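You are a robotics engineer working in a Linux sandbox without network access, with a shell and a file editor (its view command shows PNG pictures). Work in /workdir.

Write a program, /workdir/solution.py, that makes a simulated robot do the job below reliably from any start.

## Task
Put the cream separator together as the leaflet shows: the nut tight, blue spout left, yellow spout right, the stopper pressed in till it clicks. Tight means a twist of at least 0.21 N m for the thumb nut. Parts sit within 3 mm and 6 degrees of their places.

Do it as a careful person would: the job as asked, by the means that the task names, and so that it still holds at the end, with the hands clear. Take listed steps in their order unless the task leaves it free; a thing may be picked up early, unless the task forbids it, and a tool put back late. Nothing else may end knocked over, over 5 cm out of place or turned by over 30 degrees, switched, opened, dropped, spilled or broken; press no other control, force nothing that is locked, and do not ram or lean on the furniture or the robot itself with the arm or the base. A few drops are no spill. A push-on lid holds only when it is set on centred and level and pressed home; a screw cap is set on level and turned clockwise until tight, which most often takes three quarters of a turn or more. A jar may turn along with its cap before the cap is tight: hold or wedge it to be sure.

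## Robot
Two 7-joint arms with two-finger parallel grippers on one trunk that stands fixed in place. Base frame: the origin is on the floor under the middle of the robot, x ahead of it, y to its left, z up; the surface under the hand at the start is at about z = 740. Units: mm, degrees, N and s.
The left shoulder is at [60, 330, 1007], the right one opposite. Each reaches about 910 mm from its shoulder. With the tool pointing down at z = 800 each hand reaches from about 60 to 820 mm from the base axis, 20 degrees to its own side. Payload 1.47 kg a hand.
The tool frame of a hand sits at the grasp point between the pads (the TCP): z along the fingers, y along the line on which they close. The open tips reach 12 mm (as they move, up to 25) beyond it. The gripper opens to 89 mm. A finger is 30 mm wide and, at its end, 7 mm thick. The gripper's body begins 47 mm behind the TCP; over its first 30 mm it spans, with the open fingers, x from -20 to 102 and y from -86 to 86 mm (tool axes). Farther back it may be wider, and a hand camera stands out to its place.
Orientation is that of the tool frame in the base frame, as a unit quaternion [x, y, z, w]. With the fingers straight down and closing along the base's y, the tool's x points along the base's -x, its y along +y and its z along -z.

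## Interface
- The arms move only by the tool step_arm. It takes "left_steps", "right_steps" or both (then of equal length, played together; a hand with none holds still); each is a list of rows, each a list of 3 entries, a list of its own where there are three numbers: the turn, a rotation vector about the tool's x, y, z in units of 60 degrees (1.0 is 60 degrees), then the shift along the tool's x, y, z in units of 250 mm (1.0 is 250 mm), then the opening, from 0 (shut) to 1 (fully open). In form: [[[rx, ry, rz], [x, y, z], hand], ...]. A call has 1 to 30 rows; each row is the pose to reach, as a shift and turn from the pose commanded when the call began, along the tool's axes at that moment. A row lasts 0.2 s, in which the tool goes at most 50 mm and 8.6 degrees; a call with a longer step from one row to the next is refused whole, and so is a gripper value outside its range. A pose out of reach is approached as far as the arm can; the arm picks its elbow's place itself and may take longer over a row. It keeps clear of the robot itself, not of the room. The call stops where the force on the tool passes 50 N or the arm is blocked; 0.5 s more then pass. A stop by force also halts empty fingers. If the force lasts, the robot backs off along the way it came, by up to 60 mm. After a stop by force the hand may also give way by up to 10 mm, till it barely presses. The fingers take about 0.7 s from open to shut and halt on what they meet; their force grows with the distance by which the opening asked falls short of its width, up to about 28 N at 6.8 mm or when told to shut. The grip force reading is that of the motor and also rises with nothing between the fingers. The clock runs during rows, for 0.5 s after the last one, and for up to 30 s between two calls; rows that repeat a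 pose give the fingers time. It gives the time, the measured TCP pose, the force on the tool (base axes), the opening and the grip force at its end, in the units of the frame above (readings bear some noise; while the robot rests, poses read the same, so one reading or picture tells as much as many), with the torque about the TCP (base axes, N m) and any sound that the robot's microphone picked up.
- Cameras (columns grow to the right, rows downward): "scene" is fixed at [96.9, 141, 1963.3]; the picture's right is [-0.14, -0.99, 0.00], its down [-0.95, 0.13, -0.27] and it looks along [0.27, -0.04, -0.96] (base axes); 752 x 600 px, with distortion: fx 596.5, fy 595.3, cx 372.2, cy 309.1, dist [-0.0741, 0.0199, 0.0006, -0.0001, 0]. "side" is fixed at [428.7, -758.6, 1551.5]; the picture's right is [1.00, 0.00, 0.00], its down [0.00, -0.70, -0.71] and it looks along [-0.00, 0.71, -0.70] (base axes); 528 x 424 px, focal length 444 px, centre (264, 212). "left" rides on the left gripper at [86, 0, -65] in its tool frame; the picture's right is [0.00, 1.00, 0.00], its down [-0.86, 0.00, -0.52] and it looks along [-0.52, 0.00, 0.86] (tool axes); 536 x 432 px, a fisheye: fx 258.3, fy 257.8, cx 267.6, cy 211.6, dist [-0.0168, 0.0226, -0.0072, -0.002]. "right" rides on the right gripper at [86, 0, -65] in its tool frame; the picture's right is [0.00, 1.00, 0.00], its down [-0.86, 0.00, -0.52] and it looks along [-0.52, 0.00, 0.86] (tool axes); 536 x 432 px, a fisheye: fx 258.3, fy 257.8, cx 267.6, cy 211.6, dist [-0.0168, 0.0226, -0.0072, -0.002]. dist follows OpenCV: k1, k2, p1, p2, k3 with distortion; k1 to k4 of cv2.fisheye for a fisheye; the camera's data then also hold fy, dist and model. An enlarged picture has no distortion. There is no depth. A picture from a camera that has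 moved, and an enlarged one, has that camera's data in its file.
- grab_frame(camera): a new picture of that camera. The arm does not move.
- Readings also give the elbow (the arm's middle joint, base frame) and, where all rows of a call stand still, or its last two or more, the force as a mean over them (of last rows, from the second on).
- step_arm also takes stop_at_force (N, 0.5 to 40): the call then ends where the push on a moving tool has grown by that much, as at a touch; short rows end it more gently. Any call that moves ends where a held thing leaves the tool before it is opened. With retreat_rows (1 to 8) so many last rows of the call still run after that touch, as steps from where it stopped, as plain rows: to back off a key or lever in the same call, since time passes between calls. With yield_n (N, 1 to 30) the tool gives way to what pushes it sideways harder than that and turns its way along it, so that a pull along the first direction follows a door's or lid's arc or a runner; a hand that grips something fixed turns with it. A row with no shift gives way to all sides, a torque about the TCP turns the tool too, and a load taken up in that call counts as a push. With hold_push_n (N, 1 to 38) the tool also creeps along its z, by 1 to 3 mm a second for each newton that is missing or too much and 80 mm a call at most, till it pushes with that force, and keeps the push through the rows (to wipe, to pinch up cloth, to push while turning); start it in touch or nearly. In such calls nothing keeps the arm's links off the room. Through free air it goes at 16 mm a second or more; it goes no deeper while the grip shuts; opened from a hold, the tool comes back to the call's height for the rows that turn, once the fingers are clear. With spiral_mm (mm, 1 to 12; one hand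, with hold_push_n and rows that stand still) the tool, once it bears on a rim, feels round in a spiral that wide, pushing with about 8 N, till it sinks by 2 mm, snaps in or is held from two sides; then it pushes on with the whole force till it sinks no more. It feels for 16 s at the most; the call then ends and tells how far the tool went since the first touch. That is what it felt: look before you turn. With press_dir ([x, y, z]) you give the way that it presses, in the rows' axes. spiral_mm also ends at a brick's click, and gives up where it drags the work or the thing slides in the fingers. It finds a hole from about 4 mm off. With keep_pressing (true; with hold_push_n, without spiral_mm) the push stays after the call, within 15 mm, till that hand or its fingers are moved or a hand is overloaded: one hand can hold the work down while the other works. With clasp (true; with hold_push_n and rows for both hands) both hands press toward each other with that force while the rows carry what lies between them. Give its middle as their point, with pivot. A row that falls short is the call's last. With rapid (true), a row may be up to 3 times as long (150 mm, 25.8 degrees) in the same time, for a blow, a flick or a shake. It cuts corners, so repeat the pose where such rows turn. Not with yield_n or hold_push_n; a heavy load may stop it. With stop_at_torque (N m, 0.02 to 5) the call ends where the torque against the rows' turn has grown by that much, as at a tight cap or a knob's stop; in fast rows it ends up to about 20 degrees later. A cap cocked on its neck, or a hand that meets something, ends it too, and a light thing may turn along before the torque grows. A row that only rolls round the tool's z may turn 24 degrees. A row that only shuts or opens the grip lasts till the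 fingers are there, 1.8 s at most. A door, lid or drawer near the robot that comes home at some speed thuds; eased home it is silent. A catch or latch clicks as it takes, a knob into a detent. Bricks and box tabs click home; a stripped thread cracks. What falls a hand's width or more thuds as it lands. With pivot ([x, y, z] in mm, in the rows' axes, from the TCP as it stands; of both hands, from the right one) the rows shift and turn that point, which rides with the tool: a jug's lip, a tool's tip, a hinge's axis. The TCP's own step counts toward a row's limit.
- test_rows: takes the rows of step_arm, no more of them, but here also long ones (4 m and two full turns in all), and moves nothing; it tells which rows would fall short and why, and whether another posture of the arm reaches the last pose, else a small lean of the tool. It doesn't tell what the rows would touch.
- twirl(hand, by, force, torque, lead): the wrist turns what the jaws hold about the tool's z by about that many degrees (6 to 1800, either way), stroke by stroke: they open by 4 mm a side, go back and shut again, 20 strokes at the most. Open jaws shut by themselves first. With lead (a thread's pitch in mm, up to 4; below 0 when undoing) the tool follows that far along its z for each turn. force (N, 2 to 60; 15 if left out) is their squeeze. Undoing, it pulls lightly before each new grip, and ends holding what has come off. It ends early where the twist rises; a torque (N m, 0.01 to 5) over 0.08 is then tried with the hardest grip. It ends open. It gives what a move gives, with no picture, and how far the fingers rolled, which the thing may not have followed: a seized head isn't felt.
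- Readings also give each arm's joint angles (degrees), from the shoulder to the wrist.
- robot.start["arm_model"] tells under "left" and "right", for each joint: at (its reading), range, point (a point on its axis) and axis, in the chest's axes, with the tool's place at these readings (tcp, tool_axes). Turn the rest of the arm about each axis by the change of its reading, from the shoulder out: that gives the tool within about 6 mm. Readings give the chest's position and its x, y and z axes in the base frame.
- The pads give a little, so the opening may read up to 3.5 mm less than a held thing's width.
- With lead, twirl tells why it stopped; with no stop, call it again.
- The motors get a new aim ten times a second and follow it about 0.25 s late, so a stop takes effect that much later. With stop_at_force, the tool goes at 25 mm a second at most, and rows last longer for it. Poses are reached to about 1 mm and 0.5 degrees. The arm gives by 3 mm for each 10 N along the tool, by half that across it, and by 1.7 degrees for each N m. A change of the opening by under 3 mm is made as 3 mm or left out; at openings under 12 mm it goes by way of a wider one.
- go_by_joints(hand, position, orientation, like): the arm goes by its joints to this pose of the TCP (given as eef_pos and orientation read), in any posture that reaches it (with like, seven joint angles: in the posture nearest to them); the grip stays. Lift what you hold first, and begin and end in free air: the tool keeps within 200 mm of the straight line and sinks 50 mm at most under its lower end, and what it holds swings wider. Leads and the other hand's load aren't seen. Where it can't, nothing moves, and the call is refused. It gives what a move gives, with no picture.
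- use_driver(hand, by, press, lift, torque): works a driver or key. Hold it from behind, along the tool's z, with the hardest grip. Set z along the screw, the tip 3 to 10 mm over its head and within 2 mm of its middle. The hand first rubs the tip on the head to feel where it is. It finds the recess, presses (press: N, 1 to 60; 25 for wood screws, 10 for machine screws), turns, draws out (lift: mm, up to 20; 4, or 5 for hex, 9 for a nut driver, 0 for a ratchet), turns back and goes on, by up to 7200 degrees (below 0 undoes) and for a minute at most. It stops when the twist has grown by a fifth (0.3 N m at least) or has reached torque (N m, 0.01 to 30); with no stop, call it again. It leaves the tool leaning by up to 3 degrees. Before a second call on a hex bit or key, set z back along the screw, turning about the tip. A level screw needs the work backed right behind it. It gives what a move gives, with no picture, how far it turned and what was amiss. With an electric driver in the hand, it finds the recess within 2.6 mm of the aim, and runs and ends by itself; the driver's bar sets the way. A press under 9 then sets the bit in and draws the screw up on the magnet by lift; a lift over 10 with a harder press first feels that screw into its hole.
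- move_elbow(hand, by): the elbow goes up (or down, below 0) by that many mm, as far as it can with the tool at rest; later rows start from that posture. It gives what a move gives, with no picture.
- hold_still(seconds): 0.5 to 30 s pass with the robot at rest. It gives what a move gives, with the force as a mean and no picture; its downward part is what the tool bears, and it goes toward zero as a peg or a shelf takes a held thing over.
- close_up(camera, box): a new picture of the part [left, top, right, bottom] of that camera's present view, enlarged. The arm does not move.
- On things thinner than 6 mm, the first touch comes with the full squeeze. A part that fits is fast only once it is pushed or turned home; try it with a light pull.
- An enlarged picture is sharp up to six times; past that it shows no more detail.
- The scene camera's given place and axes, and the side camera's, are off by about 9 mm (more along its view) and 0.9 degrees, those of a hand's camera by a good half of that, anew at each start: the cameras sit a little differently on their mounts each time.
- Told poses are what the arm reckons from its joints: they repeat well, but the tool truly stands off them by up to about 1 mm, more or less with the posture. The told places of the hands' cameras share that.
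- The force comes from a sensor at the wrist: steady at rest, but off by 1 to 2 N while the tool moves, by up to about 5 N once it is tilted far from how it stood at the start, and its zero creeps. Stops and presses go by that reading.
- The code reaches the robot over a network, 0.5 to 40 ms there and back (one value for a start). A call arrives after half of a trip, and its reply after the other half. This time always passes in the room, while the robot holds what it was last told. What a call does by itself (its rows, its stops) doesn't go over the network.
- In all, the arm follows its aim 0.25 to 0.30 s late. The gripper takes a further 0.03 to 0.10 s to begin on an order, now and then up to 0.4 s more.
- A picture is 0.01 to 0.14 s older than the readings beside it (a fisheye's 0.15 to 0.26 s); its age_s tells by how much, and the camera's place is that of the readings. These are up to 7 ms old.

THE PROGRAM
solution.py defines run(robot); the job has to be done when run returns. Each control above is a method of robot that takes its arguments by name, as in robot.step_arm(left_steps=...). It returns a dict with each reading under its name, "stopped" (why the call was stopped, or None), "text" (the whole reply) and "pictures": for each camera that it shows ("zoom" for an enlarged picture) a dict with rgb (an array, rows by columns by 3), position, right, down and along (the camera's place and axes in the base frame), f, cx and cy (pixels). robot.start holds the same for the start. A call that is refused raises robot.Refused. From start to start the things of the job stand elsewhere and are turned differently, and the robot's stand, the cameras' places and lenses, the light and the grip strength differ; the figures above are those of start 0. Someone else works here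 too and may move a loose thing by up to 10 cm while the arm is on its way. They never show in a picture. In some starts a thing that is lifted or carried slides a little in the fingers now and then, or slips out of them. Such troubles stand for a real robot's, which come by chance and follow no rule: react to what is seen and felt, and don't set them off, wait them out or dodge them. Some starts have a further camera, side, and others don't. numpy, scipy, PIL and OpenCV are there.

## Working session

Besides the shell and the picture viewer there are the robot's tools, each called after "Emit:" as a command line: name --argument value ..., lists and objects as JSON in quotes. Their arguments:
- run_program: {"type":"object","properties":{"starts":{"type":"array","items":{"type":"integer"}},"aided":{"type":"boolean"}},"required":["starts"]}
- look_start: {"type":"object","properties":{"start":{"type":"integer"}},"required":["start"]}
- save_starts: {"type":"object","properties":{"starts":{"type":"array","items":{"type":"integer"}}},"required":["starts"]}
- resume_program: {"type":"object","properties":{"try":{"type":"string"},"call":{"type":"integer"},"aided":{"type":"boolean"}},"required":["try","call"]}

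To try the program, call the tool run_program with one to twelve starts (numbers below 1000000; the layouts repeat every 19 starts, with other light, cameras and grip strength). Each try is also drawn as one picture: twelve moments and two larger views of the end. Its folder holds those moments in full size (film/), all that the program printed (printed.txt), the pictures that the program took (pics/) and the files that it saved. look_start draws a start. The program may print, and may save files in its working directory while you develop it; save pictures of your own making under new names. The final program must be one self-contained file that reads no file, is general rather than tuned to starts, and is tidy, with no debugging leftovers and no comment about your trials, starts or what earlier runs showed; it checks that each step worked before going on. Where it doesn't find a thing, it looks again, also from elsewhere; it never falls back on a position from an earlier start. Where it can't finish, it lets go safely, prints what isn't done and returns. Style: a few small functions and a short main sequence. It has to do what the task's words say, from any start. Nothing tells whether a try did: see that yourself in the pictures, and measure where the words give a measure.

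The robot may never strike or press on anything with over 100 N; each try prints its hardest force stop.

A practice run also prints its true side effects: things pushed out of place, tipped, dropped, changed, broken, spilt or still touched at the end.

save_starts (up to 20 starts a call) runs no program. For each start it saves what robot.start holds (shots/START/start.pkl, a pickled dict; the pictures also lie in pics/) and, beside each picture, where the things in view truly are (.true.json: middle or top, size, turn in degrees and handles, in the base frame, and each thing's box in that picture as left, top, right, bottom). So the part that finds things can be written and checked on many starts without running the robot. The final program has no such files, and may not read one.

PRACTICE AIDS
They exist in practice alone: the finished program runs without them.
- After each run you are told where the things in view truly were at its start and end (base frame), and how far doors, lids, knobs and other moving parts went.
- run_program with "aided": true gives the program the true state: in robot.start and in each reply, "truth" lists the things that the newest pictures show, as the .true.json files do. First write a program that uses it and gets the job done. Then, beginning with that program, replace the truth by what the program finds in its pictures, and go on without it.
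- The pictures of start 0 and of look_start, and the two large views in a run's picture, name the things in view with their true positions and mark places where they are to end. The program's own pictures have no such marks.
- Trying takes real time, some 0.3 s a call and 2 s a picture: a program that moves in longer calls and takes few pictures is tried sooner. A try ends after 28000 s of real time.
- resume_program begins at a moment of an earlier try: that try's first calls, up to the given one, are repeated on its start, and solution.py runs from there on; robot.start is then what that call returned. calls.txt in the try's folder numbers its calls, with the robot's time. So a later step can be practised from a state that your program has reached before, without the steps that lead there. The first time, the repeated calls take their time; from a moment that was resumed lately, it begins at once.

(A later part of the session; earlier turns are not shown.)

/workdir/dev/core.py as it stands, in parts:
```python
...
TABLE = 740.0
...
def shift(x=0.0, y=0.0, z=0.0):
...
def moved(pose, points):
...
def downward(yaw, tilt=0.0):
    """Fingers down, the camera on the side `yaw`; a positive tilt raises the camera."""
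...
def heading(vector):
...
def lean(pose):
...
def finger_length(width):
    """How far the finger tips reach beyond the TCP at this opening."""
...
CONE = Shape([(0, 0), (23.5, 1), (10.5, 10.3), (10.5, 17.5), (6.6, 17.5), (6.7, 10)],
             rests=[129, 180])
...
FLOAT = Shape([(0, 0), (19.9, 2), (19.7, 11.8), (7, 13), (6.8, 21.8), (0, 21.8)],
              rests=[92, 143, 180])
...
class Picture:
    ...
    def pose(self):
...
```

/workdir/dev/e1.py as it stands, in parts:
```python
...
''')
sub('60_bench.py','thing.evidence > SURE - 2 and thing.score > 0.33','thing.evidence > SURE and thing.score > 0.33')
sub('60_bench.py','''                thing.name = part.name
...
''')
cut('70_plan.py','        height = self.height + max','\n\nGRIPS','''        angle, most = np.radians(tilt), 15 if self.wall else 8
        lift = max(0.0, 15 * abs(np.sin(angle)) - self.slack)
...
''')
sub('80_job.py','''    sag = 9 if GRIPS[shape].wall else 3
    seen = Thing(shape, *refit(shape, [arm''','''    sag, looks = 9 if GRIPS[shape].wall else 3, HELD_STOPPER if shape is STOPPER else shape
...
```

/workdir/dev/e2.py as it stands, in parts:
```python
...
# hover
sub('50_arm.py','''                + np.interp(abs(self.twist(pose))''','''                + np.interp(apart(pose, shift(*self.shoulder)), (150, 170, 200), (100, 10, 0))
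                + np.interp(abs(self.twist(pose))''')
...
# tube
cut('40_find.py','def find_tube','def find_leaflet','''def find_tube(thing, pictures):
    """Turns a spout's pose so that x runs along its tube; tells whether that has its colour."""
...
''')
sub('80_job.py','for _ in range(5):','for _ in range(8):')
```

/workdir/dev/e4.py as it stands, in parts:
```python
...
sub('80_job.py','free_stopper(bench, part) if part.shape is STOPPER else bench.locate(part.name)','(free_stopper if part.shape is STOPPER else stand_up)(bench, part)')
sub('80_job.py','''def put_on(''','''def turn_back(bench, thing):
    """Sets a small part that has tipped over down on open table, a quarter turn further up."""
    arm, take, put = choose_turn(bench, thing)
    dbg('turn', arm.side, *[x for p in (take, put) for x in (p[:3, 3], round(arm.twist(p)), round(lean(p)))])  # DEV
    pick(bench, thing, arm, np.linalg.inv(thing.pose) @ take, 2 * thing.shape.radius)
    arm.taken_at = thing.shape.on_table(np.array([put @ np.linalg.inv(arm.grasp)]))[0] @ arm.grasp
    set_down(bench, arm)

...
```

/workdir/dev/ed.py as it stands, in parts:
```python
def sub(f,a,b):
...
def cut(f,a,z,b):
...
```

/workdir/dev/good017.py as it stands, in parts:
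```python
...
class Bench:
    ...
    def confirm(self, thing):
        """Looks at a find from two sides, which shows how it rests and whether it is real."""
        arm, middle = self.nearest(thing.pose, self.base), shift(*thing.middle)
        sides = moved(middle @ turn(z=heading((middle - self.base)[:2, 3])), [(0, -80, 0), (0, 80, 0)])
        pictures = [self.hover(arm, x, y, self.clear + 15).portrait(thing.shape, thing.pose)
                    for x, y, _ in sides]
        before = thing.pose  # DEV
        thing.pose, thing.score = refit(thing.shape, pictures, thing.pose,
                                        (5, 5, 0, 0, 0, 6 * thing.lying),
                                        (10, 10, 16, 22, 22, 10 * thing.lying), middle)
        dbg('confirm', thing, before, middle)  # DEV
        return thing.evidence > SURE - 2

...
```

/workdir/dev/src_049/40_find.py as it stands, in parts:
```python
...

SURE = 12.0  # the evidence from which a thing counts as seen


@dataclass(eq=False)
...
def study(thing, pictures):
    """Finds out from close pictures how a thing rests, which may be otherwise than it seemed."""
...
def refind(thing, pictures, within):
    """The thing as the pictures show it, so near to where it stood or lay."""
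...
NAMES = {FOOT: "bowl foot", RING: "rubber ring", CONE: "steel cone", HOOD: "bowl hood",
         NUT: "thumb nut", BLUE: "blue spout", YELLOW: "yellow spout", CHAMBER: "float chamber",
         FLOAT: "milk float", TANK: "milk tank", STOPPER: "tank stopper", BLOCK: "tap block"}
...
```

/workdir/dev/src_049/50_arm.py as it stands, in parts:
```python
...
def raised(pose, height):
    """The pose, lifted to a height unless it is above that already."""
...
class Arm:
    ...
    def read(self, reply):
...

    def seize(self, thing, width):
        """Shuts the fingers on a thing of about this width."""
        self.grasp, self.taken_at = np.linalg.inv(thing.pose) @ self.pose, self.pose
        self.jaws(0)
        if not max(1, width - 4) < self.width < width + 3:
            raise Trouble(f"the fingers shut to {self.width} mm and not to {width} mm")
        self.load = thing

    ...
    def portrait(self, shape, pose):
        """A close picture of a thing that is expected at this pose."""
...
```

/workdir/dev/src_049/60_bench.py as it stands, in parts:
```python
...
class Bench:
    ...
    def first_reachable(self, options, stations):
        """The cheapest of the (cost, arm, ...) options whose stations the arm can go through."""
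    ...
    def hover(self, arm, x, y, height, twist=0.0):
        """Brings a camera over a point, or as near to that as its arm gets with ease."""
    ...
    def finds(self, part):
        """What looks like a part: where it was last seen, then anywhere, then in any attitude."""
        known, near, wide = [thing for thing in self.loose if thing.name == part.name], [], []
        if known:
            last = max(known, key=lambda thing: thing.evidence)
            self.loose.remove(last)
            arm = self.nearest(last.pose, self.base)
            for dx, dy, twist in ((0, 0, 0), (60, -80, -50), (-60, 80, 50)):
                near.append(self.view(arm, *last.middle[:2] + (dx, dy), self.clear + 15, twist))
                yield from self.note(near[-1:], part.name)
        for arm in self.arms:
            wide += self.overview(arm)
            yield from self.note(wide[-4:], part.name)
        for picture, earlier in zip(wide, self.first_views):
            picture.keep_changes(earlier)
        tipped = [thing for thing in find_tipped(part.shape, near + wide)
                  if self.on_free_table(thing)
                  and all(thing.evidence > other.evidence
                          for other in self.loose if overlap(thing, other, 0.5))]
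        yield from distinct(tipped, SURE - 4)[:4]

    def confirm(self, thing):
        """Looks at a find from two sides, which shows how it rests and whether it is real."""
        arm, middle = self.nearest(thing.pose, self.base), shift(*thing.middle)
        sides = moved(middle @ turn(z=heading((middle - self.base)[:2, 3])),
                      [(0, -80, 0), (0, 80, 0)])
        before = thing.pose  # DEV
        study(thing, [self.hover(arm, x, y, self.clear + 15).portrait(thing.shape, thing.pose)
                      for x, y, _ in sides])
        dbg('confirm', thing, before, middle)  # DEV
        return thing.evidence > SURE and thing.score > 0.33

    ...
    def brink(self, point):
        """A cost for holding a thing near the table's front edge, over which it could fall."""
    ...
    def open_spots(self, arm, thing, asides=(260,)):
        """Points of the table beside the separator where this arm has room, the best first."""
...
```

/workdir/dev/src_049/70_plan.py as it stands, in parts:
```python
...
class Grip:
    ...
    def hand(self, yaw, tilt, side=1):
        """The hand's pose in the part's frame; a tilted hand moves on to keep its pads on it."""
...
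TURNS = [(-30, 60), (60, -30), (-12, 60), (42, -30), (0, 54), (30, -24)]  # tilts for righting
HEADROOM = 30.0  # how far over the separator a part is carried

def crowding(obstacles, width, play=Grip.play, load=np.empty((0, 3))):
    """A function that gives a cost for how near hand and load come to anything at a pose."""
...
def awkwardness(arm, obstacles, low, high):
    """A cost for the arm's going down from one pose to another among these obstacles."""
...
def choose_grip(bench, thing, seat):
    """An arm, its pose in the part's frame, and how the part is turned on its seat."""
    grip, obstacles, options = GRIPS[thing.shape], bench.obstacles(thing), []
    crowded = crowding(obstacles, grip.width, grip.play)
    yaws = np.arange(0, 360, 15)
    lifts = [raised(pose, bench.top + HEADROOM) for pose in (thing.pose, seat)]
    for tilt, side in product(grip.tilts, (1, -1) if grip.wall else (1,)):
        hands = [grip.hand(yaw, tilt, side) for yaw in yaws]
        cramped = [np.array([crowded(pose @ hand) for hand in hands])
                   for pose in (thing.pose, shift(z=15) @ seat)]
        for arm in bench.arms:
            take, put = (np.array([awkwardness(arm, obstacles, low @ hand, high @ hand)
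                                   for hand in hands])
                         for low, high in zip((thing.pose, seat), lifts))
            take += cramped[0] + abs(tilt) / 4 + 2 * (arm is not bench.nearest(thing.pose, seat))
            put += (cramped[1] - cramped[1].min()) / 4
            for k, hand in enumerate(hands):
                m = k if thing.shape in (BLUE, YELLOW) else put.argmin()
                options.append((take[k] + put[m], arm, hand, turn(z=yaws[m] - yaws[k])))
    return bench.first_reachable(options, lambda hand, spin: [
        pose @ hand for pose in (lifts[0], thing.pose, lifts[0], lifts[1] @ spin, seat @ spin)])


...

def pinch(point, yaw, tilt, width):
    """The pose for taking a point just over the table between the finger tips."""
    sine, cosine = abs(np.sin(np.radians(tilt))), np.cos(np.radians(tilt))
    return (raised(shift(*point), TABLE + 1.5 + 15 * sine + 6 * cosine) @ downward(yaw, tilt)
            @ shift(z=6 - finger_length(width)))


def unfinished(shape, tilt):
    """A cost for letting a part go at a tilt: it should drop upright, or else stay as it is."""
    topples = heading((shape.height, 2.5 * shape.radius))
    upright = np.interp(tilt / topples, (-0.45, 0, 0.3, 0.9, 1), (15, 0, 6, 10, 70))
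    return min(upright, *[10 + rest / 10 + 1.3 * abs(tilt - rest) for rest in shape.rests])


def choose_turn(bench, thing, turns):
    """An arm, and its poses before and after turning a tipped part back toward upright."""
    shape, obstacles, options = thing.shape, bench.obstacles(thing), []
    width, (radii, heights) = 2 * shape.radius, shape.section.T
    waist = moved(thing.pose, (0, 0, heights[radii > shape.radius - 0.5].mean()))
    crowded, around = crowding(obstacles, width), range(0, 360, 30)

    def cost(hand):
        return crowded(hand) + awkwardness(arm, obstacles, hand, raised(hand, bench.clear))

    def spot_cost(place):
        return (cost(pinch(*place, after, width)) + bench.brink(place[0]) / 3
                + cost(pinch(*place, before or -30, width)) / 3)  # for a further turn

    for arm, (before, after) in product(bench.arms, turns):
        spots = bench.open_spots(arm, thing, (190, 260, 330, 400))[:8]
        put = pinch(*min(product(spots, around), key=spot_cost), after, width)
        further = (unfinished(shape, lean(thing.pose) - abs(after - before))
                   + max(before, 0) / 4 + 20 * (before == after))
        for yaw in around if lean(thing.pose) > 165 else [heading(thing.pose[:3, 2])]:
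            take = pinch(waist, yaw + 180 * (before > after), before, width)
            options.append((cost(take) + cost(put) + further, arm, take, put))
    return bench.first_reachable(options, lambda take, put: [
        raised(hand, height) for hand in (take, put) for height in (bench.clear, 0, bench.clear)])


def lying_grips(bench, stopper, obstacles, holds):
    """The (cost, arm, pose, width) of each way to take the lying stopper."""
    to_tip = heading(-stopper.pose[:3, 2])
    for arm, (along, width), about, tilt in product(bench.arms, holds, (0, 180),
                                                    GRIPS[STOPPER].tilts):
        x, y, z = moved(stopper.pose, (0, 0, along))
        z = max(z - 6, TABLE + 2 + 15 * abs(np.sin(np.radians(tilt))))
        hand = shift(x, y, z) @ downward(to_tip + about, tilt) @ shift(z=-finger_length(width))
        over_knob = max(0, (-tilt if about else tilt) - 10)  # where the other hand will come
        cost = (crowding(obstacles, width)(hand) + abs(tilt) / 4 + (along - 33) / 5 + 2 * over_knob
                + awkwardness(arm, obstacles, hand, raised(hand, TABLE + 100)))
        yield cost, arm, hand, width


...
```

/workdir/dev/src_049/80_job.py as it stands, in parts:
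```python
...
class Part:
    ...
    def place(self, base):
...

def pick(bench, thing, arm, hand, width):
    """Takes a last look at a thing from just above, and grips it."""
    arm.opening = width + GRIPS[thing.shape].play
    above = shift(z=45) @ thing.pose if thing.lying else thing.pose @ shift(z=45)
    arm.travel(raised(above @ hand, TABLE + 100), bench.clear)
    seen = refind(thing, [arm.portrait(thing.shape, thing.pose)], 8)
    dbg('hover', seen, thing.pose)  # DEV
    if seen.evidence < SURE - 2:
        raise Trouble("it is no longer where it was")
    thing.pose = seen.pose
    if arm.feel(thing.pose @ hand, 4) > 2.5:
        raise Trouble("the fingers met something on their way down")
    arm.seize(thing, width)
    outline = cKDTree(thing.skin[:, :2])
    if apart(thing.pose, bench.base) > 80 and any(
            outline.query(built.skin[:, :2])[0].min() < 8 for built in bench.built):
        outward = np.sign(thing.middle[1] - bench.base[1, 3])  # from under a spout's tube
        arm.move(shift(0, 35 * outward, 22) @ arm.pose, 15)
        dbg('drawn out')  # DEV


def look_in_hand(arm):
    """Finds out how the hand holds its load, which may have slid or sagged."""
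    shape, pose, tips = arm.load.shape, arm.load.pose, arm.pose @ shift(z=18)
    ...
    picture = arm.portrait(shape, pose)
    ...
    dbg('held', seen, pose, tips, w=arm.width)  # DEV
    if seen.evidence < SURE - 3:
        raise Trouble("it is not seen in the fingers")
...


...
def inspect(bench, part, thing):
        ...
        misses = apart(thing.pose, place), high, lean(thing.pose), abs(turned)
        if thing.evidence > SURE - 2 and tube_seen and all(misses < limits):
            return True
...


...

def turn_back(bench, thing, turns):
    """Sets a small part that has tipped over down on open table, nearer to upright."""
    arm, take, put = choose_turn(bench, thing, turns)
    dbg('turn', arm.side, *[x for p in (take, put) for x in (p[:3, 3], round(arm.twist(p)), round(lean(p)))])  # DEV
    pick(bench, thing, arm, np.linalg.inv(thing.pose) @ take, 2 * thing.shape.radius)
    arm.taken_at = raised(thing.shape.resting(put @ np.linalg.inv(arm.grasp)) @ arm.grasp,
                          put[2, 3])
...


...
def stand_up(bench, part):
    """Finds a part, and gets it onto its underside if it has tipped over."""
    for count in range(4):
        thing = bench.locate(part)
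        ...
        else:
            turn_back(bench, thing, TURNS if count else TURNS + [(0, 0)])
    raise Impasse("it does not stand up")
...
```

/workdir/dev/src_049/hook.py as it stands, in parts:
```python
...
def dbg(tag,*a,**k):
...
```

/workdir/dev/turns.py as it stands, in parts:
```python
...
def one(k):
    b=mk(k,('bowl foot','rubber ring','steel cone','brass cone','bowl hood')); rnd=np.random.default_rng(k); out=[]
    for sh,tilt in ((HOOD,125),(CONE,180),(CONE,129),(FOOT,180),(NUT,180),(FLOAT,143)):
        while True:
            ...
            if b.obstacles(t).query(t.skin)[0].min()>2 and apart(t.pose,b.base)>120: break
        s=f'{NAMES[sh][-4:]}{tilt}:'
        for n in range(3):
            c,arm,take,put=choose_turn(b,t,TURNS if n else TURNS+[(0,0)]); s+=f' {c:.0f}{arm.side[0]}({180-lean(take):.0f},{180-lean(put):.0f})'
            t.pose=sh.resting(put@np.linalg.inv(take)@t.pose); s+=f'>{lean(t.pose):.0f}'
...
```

```bash
cd /workdir/dev && cat > e.py <<'EOF'
from ed import *
cut('60_bench.py','        study(thing, [self.hover',"        dbg('confirm'",'''        pictures = [self.hover(arm, x, y, self.clear + 15).portrait(thing.shape, thing.pose)
                    for x, y, _ in sides]
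        study(thing, pictures)
        thing.score = max(thing.score, min(refind(thing, [one], 2).score for one in pictures))
''')
sub('80_job.py','if seen.evidence < SURE - 3:','if seen.evidence < FAINT:')
sub('80_job.py','if seen.evidence < SURE - 2:','if seen.evidence < FAINT:')
sub('80_job.py','if thing.evidence > SURE - 2 and','if thing.evidence > FAINT and')
sub('60_bench.py','SURE - 4','FAINT')
sub('40_find.py','''counts as seen
''','''counts as seen
FAINT = 8.0  # the evidence that will do where a thing is expected
''')
sub('70_plan.py','take += cramped[0] + abs(tilt) / 4 + 2','take += cramped[0] + 0.4 * abs(tilt) + 2')
cut('70_plan.py','TURNS = ','HEADROOM','''TURNS = [(-30, 60), (60, -30), (-12, 60), (42, -30), (60, -60)]  # the hand's tilts before and after
SHIFTS = [(0, 0), (22, 22), (45, 45)]
''')
cut('70_plan.py','def pinch(','def lying_grips','''def pinch(point, yaw, tilt, width):
    """The pose with the finger tips at a point, or as near as the table lets them come."""
    sine, cosine = np.sin(np.radians(tilt)), np.cos(np.radians(tilt))
    for_tips, for_camera = 1.5 + 15 * abs(sine) + 6 * cosine, 16 - 104 * sine - 63 * cosine
    return (raised(shift(*point), TABLE + max(for_tips, for_camera)) @ downward(yaw, tilt)
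            @ shift(z=6 - finger_length(width)))


def unfinished(shape, tilt):
    """A cost for letting a part go at a tilt: it should drop upright, or else stay on its side."""
    topples = heading((shape.height, 2.5 * shape.radius))
    upright = np.interp(tilt / topples, (-0.45, 0, 0.3, 0.9, 1), (35, 20, 26, 30, 100))
    return min(upright, 40 + 1.3 * abs(tilt - 90)) if min(shape.rests) < 100 else upright


def choose_turn(bench, thing, turns):
    """An arm, and its poses for taking a tipped part and for leaving it on open table."""
    shape, obstacles, options = thing.shape, bench.obstacles(thing), []
    width, (radii, heights) = 2 * shape.radius, shape.section.T
    waist = moved(thing.pose, (0, 0, heights[radii > shape.radius - 0.5].mean()))
    crowded, around = crowding(obstacles, width), np.arange(0, 360, 30)

    def cost(hand):
        return (crowded(hand) + awkwardness(arm, obstacles, hand, raised(hand, bench.clear))
                + max(0, hand[2, 3] - TABLE - 45) / 4)

    def spot_cost(place):
        return (cost(pinch(*place, after, width)) + bench.brink(place[0]) / 3
                + cost(pinch(*place, -30, width)) / 4)  # leaves room for a further turn

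    for arm, (before, after) in product(bench.arms, turns):
        spots = bench.open_spots(arm, thing, (190, 260, 330, 400))[:8]
        put, angle = pinch(*min(product(spots, around), key=spot_cost), after, width), after - before
        further = max(before, 0) / 4 + bool(angle) * unfinished(shape, lean(thing.pose) - abs(angle))
        for askew in [180 * (angle < 0)] if angle and lean(thing.pose) < 165 else around:
            take = pinch(waist, heading(thing.pose[:3, 2]) + askew, before, width)
            unsure = 15 * abs(take[:3, 1] @ thing.pose[:3, 2])
            options.append((cost(take) + cost(put) + further + unsure, arm, take, put))
    return bench.first_reachable(options, lambda take, put: [
        raised(hand, height) for hand in (take, put) for height in (bench.clear, 0, bench.clear)])


''')
sub('50_arm.py','''    def seize(self, thing, width):
        """Shuts the fingers on a thing of about this width."""''','''    def seize(self, thing, width, less=4.0):
        """Shuts the fingers on a thing of this width, or of up to so much less."""''')
sub('50_arm.py','max(1, width - 4)','max(1, width - less)')
sub('80_job.py','def pick(bench, thing, arm, hand, width):','def pick(bench, thing, arm, hand, width, less=4.0):')
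sub('80_job.py','    arm.seize(thing, width)\n','    arm.seize(thing, width, less)\n')
cut('80_job.py','def turn_back(',"    dbg('turn'",'''def turn_back(bench, thing):
    """Sets a small part that has tipped over down on open table, nearer to upright if it can."""
    try:
        arm, take, put = choose_turn(bench, thing, TURNS)
    except Trouble:
        arm, take, put = choose_turn(bench, thing, SHIFTS)
''')
sub('80_job.py','''    pick(bench, thing, arm, np.linalg.inv(thing.pose) @ take, 2 * thing.shape.radius)
''','''    width = 2 * thing.shape.radius
    pick(bench, thing, arm, np.linalg.inv(thing.pose) @ take, width, less=width - 12)
''')
sub('80_job.py','turn_back(bench, thing, TURNS if count else TURNS + [(0, 0)])','turn_back(bench, thing)')
sub('80_job.py','    for count in range(4):','    for _ in range(5):')
EOF
python e.py && python - <<'EOF'
s=open('turns.py').read()
s=s.replace("c,arm,take,put=choose_turn(b,t,TURNS if n else TURNS+[(0,0)]); s+=","c,arm,take,put=choose_turn(b,t,TURNS)\n            if c>=100: c,arm,take,put=choose_turn(b,t,SHIFTS)\n            s+=")
s=s.replace("(FLOAT,143)):","(FLOAT,143),(CONE,129.1),(CONE,129.2)):").replace("        s=f'{NAMES","        if tilt==129.1: t.pose[:2,3]=895,-171\n        if tilt==129.2: t.pose[:2,3]=b.base[:2,3]+(72,-112)\n        s=f'{NAMES").replace("'bowl hood'))","'bowl hood','yellow spout'))")
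open('turns.py','w').write(s)
EOF
python turns.py
```

```text
hood125: 47r(30,60)>35 | cone180: 79l(60,60)>60 | cone129: 60l(30,60)>39 | foot180: 71l(60,60)>60 |  nut180: 50l(30,60)>90 43l(12,60)>18 | loat143: 73l(12,60)>71 | cone129.1: 36r(45,45)>129 58r(42,30)>57 | cone129.2: 17l(0,0)>129 48l(12,60)>57
hood125: 53l(30,60)>35 | cone180: 70r(60,60)>60 | cone129: 63l(12,60)>57 | foot180: 70l(60,60)>60 |  nut180: 58r(30,60)>90 38r(30,60)>0 | loat143: 58r(30,60)>53 | cone129.1: 60r(42,30)>57 | cone129.2: 21l(0,0)>129 33l(12,60)>57
hood125: 73r(60,30)>35 | cone180: 71r(60,60)>60 | cone129: 13l(0,0)>129 36l(12,60)>57 | foot180: 86r(60,60)>60 |  nut180: 48r(30,60)>90 43r(12,60)>18 | loat143: 1r(0,0)>143 97r(42,30)>71 | cone129.1: 50r(42,30)>57 | cone129.2: 42r(30,60)>39
hood125: 64r(60,30)>35 | cone180: 62l(60,60)>60 | cone129: 37l(30,60)>39 | foot180: 65r(60,60)>60 |  nut180: 50l(30,60)>90 36l(30,60)>0 | loat143: 7l(0,0)>143 39l(30,60)>53 | cone129.1: 34r(45,45)>129 58r(42,30)>57 | cone129.2: 13r(0,0)>129 48r(12,60)>57
hood125: 52r(30,60)>35 | cone180: 68l(60,60)>60 | cone129: 35l(30,60)>39 | foot180: 69l(60,60)>60 |  nut180: 61r(30,60)>90 41r(30,60)>0 | loat143: 60l(30,60)>53 | cone129.1: 26r(45,45)>129 57r(12,60)>57 | cone129.2: 13r(22,22)>129 45r(42,30)>57
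hood125: 49r(30,60)>35 | cone180: 60l(60,60)>60 | cone129: 57l(42,30)>57 | foot180: 66l(60,60)>60 |  nut180: 50l(30,60)>90 44l(12,60)>18 | loat143: 4r(0,0)>143 60r(30,60)>53 | cone129.1: 57r(60,30)>39 | cone129.2: 13r(0,0)>129 2r(0,0)>129 59r(42,30)>57
```

```bash
cd /workdir && ls src dev | head -120 && cat src/mk.sh && cat dev/x.py && wc -l src/*.py
```

```text
dev:
a.png
b.png
ba.py
before_wrap.py
cal.pkl
cal14.pkl
cal2.pkl
core.py
costs.py
drop.py
e.py
e1.py
e2.py
e3.py
e4.py
ed.py
fake.py
final_032.py
final_047.py
good017.py
good019.py
h.sh
lib0.py
lm.py
m.py
m0.png
m1.png
m2.png
m3.png
mont.py
off.py
p4.py
prof.py
prof2.py
prof3.py
proto.py
scatter.py
sm.py
src_040
src_047
src_048
src_049
stack.py
t
t.py
t1.py
t10.py
t11.py
t12.py
t13.py
t2.py
t3.py
t4.py
t5.py
t6.py
t7.py
t8.py
t9.py
tip.py
tr.py
turns.py
v025.py
x.py
y.py

src:
10_geom.py
20_shapes.py
30_vision.py
40_find.py
50_arm.py
60_bench.py
70_plan.py
80_job.py
hook.py
mk.sh
#!/bin/bash
cd /workdir
if [ "$1" = final ]; then cat src/[0-9]*.py | grep -v '# DEV$' > solution.py; else cat src/[0-9]*.py $1 src/hook.py > solution.py; fi
python -c "import solution" && rm -rf __pycache__ && wc -l solution.py

# ---- dev harness: rights the cone that lies upside down
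def run(robot):
    bench = Bench(robot); bench.survey(0)
    part=next(p for a,p in JOB if p.name=='steel cone'); dbg('step', part, bench, 'right')
    t=Thing(CONE,CONE.resting(shift(553,172,760)@turn(y=180)),1,'steel cone'); bench.confirm(t); bench.enter([t])
    try: turn_back(bench,t,TURNS)
    except Trouble as e: print('       '+str(e)); set_down(bench,bench.active)
    for _ in range(2):
        try: stand_up(bench,part); break
        except Trouble as e: print('       '+str(e)); set_down(bench,bench.active)
   88 src/10_geom.py
  147 src/20_shapes.py
  208 src/30_vision.py
  179 src/40_find.py
  211 src/50_arm.py
  174 src/60_bench.py
  195 src/70_plan.py
  355 src/80_job.py
   51 src/hook.py
 1608 total
```

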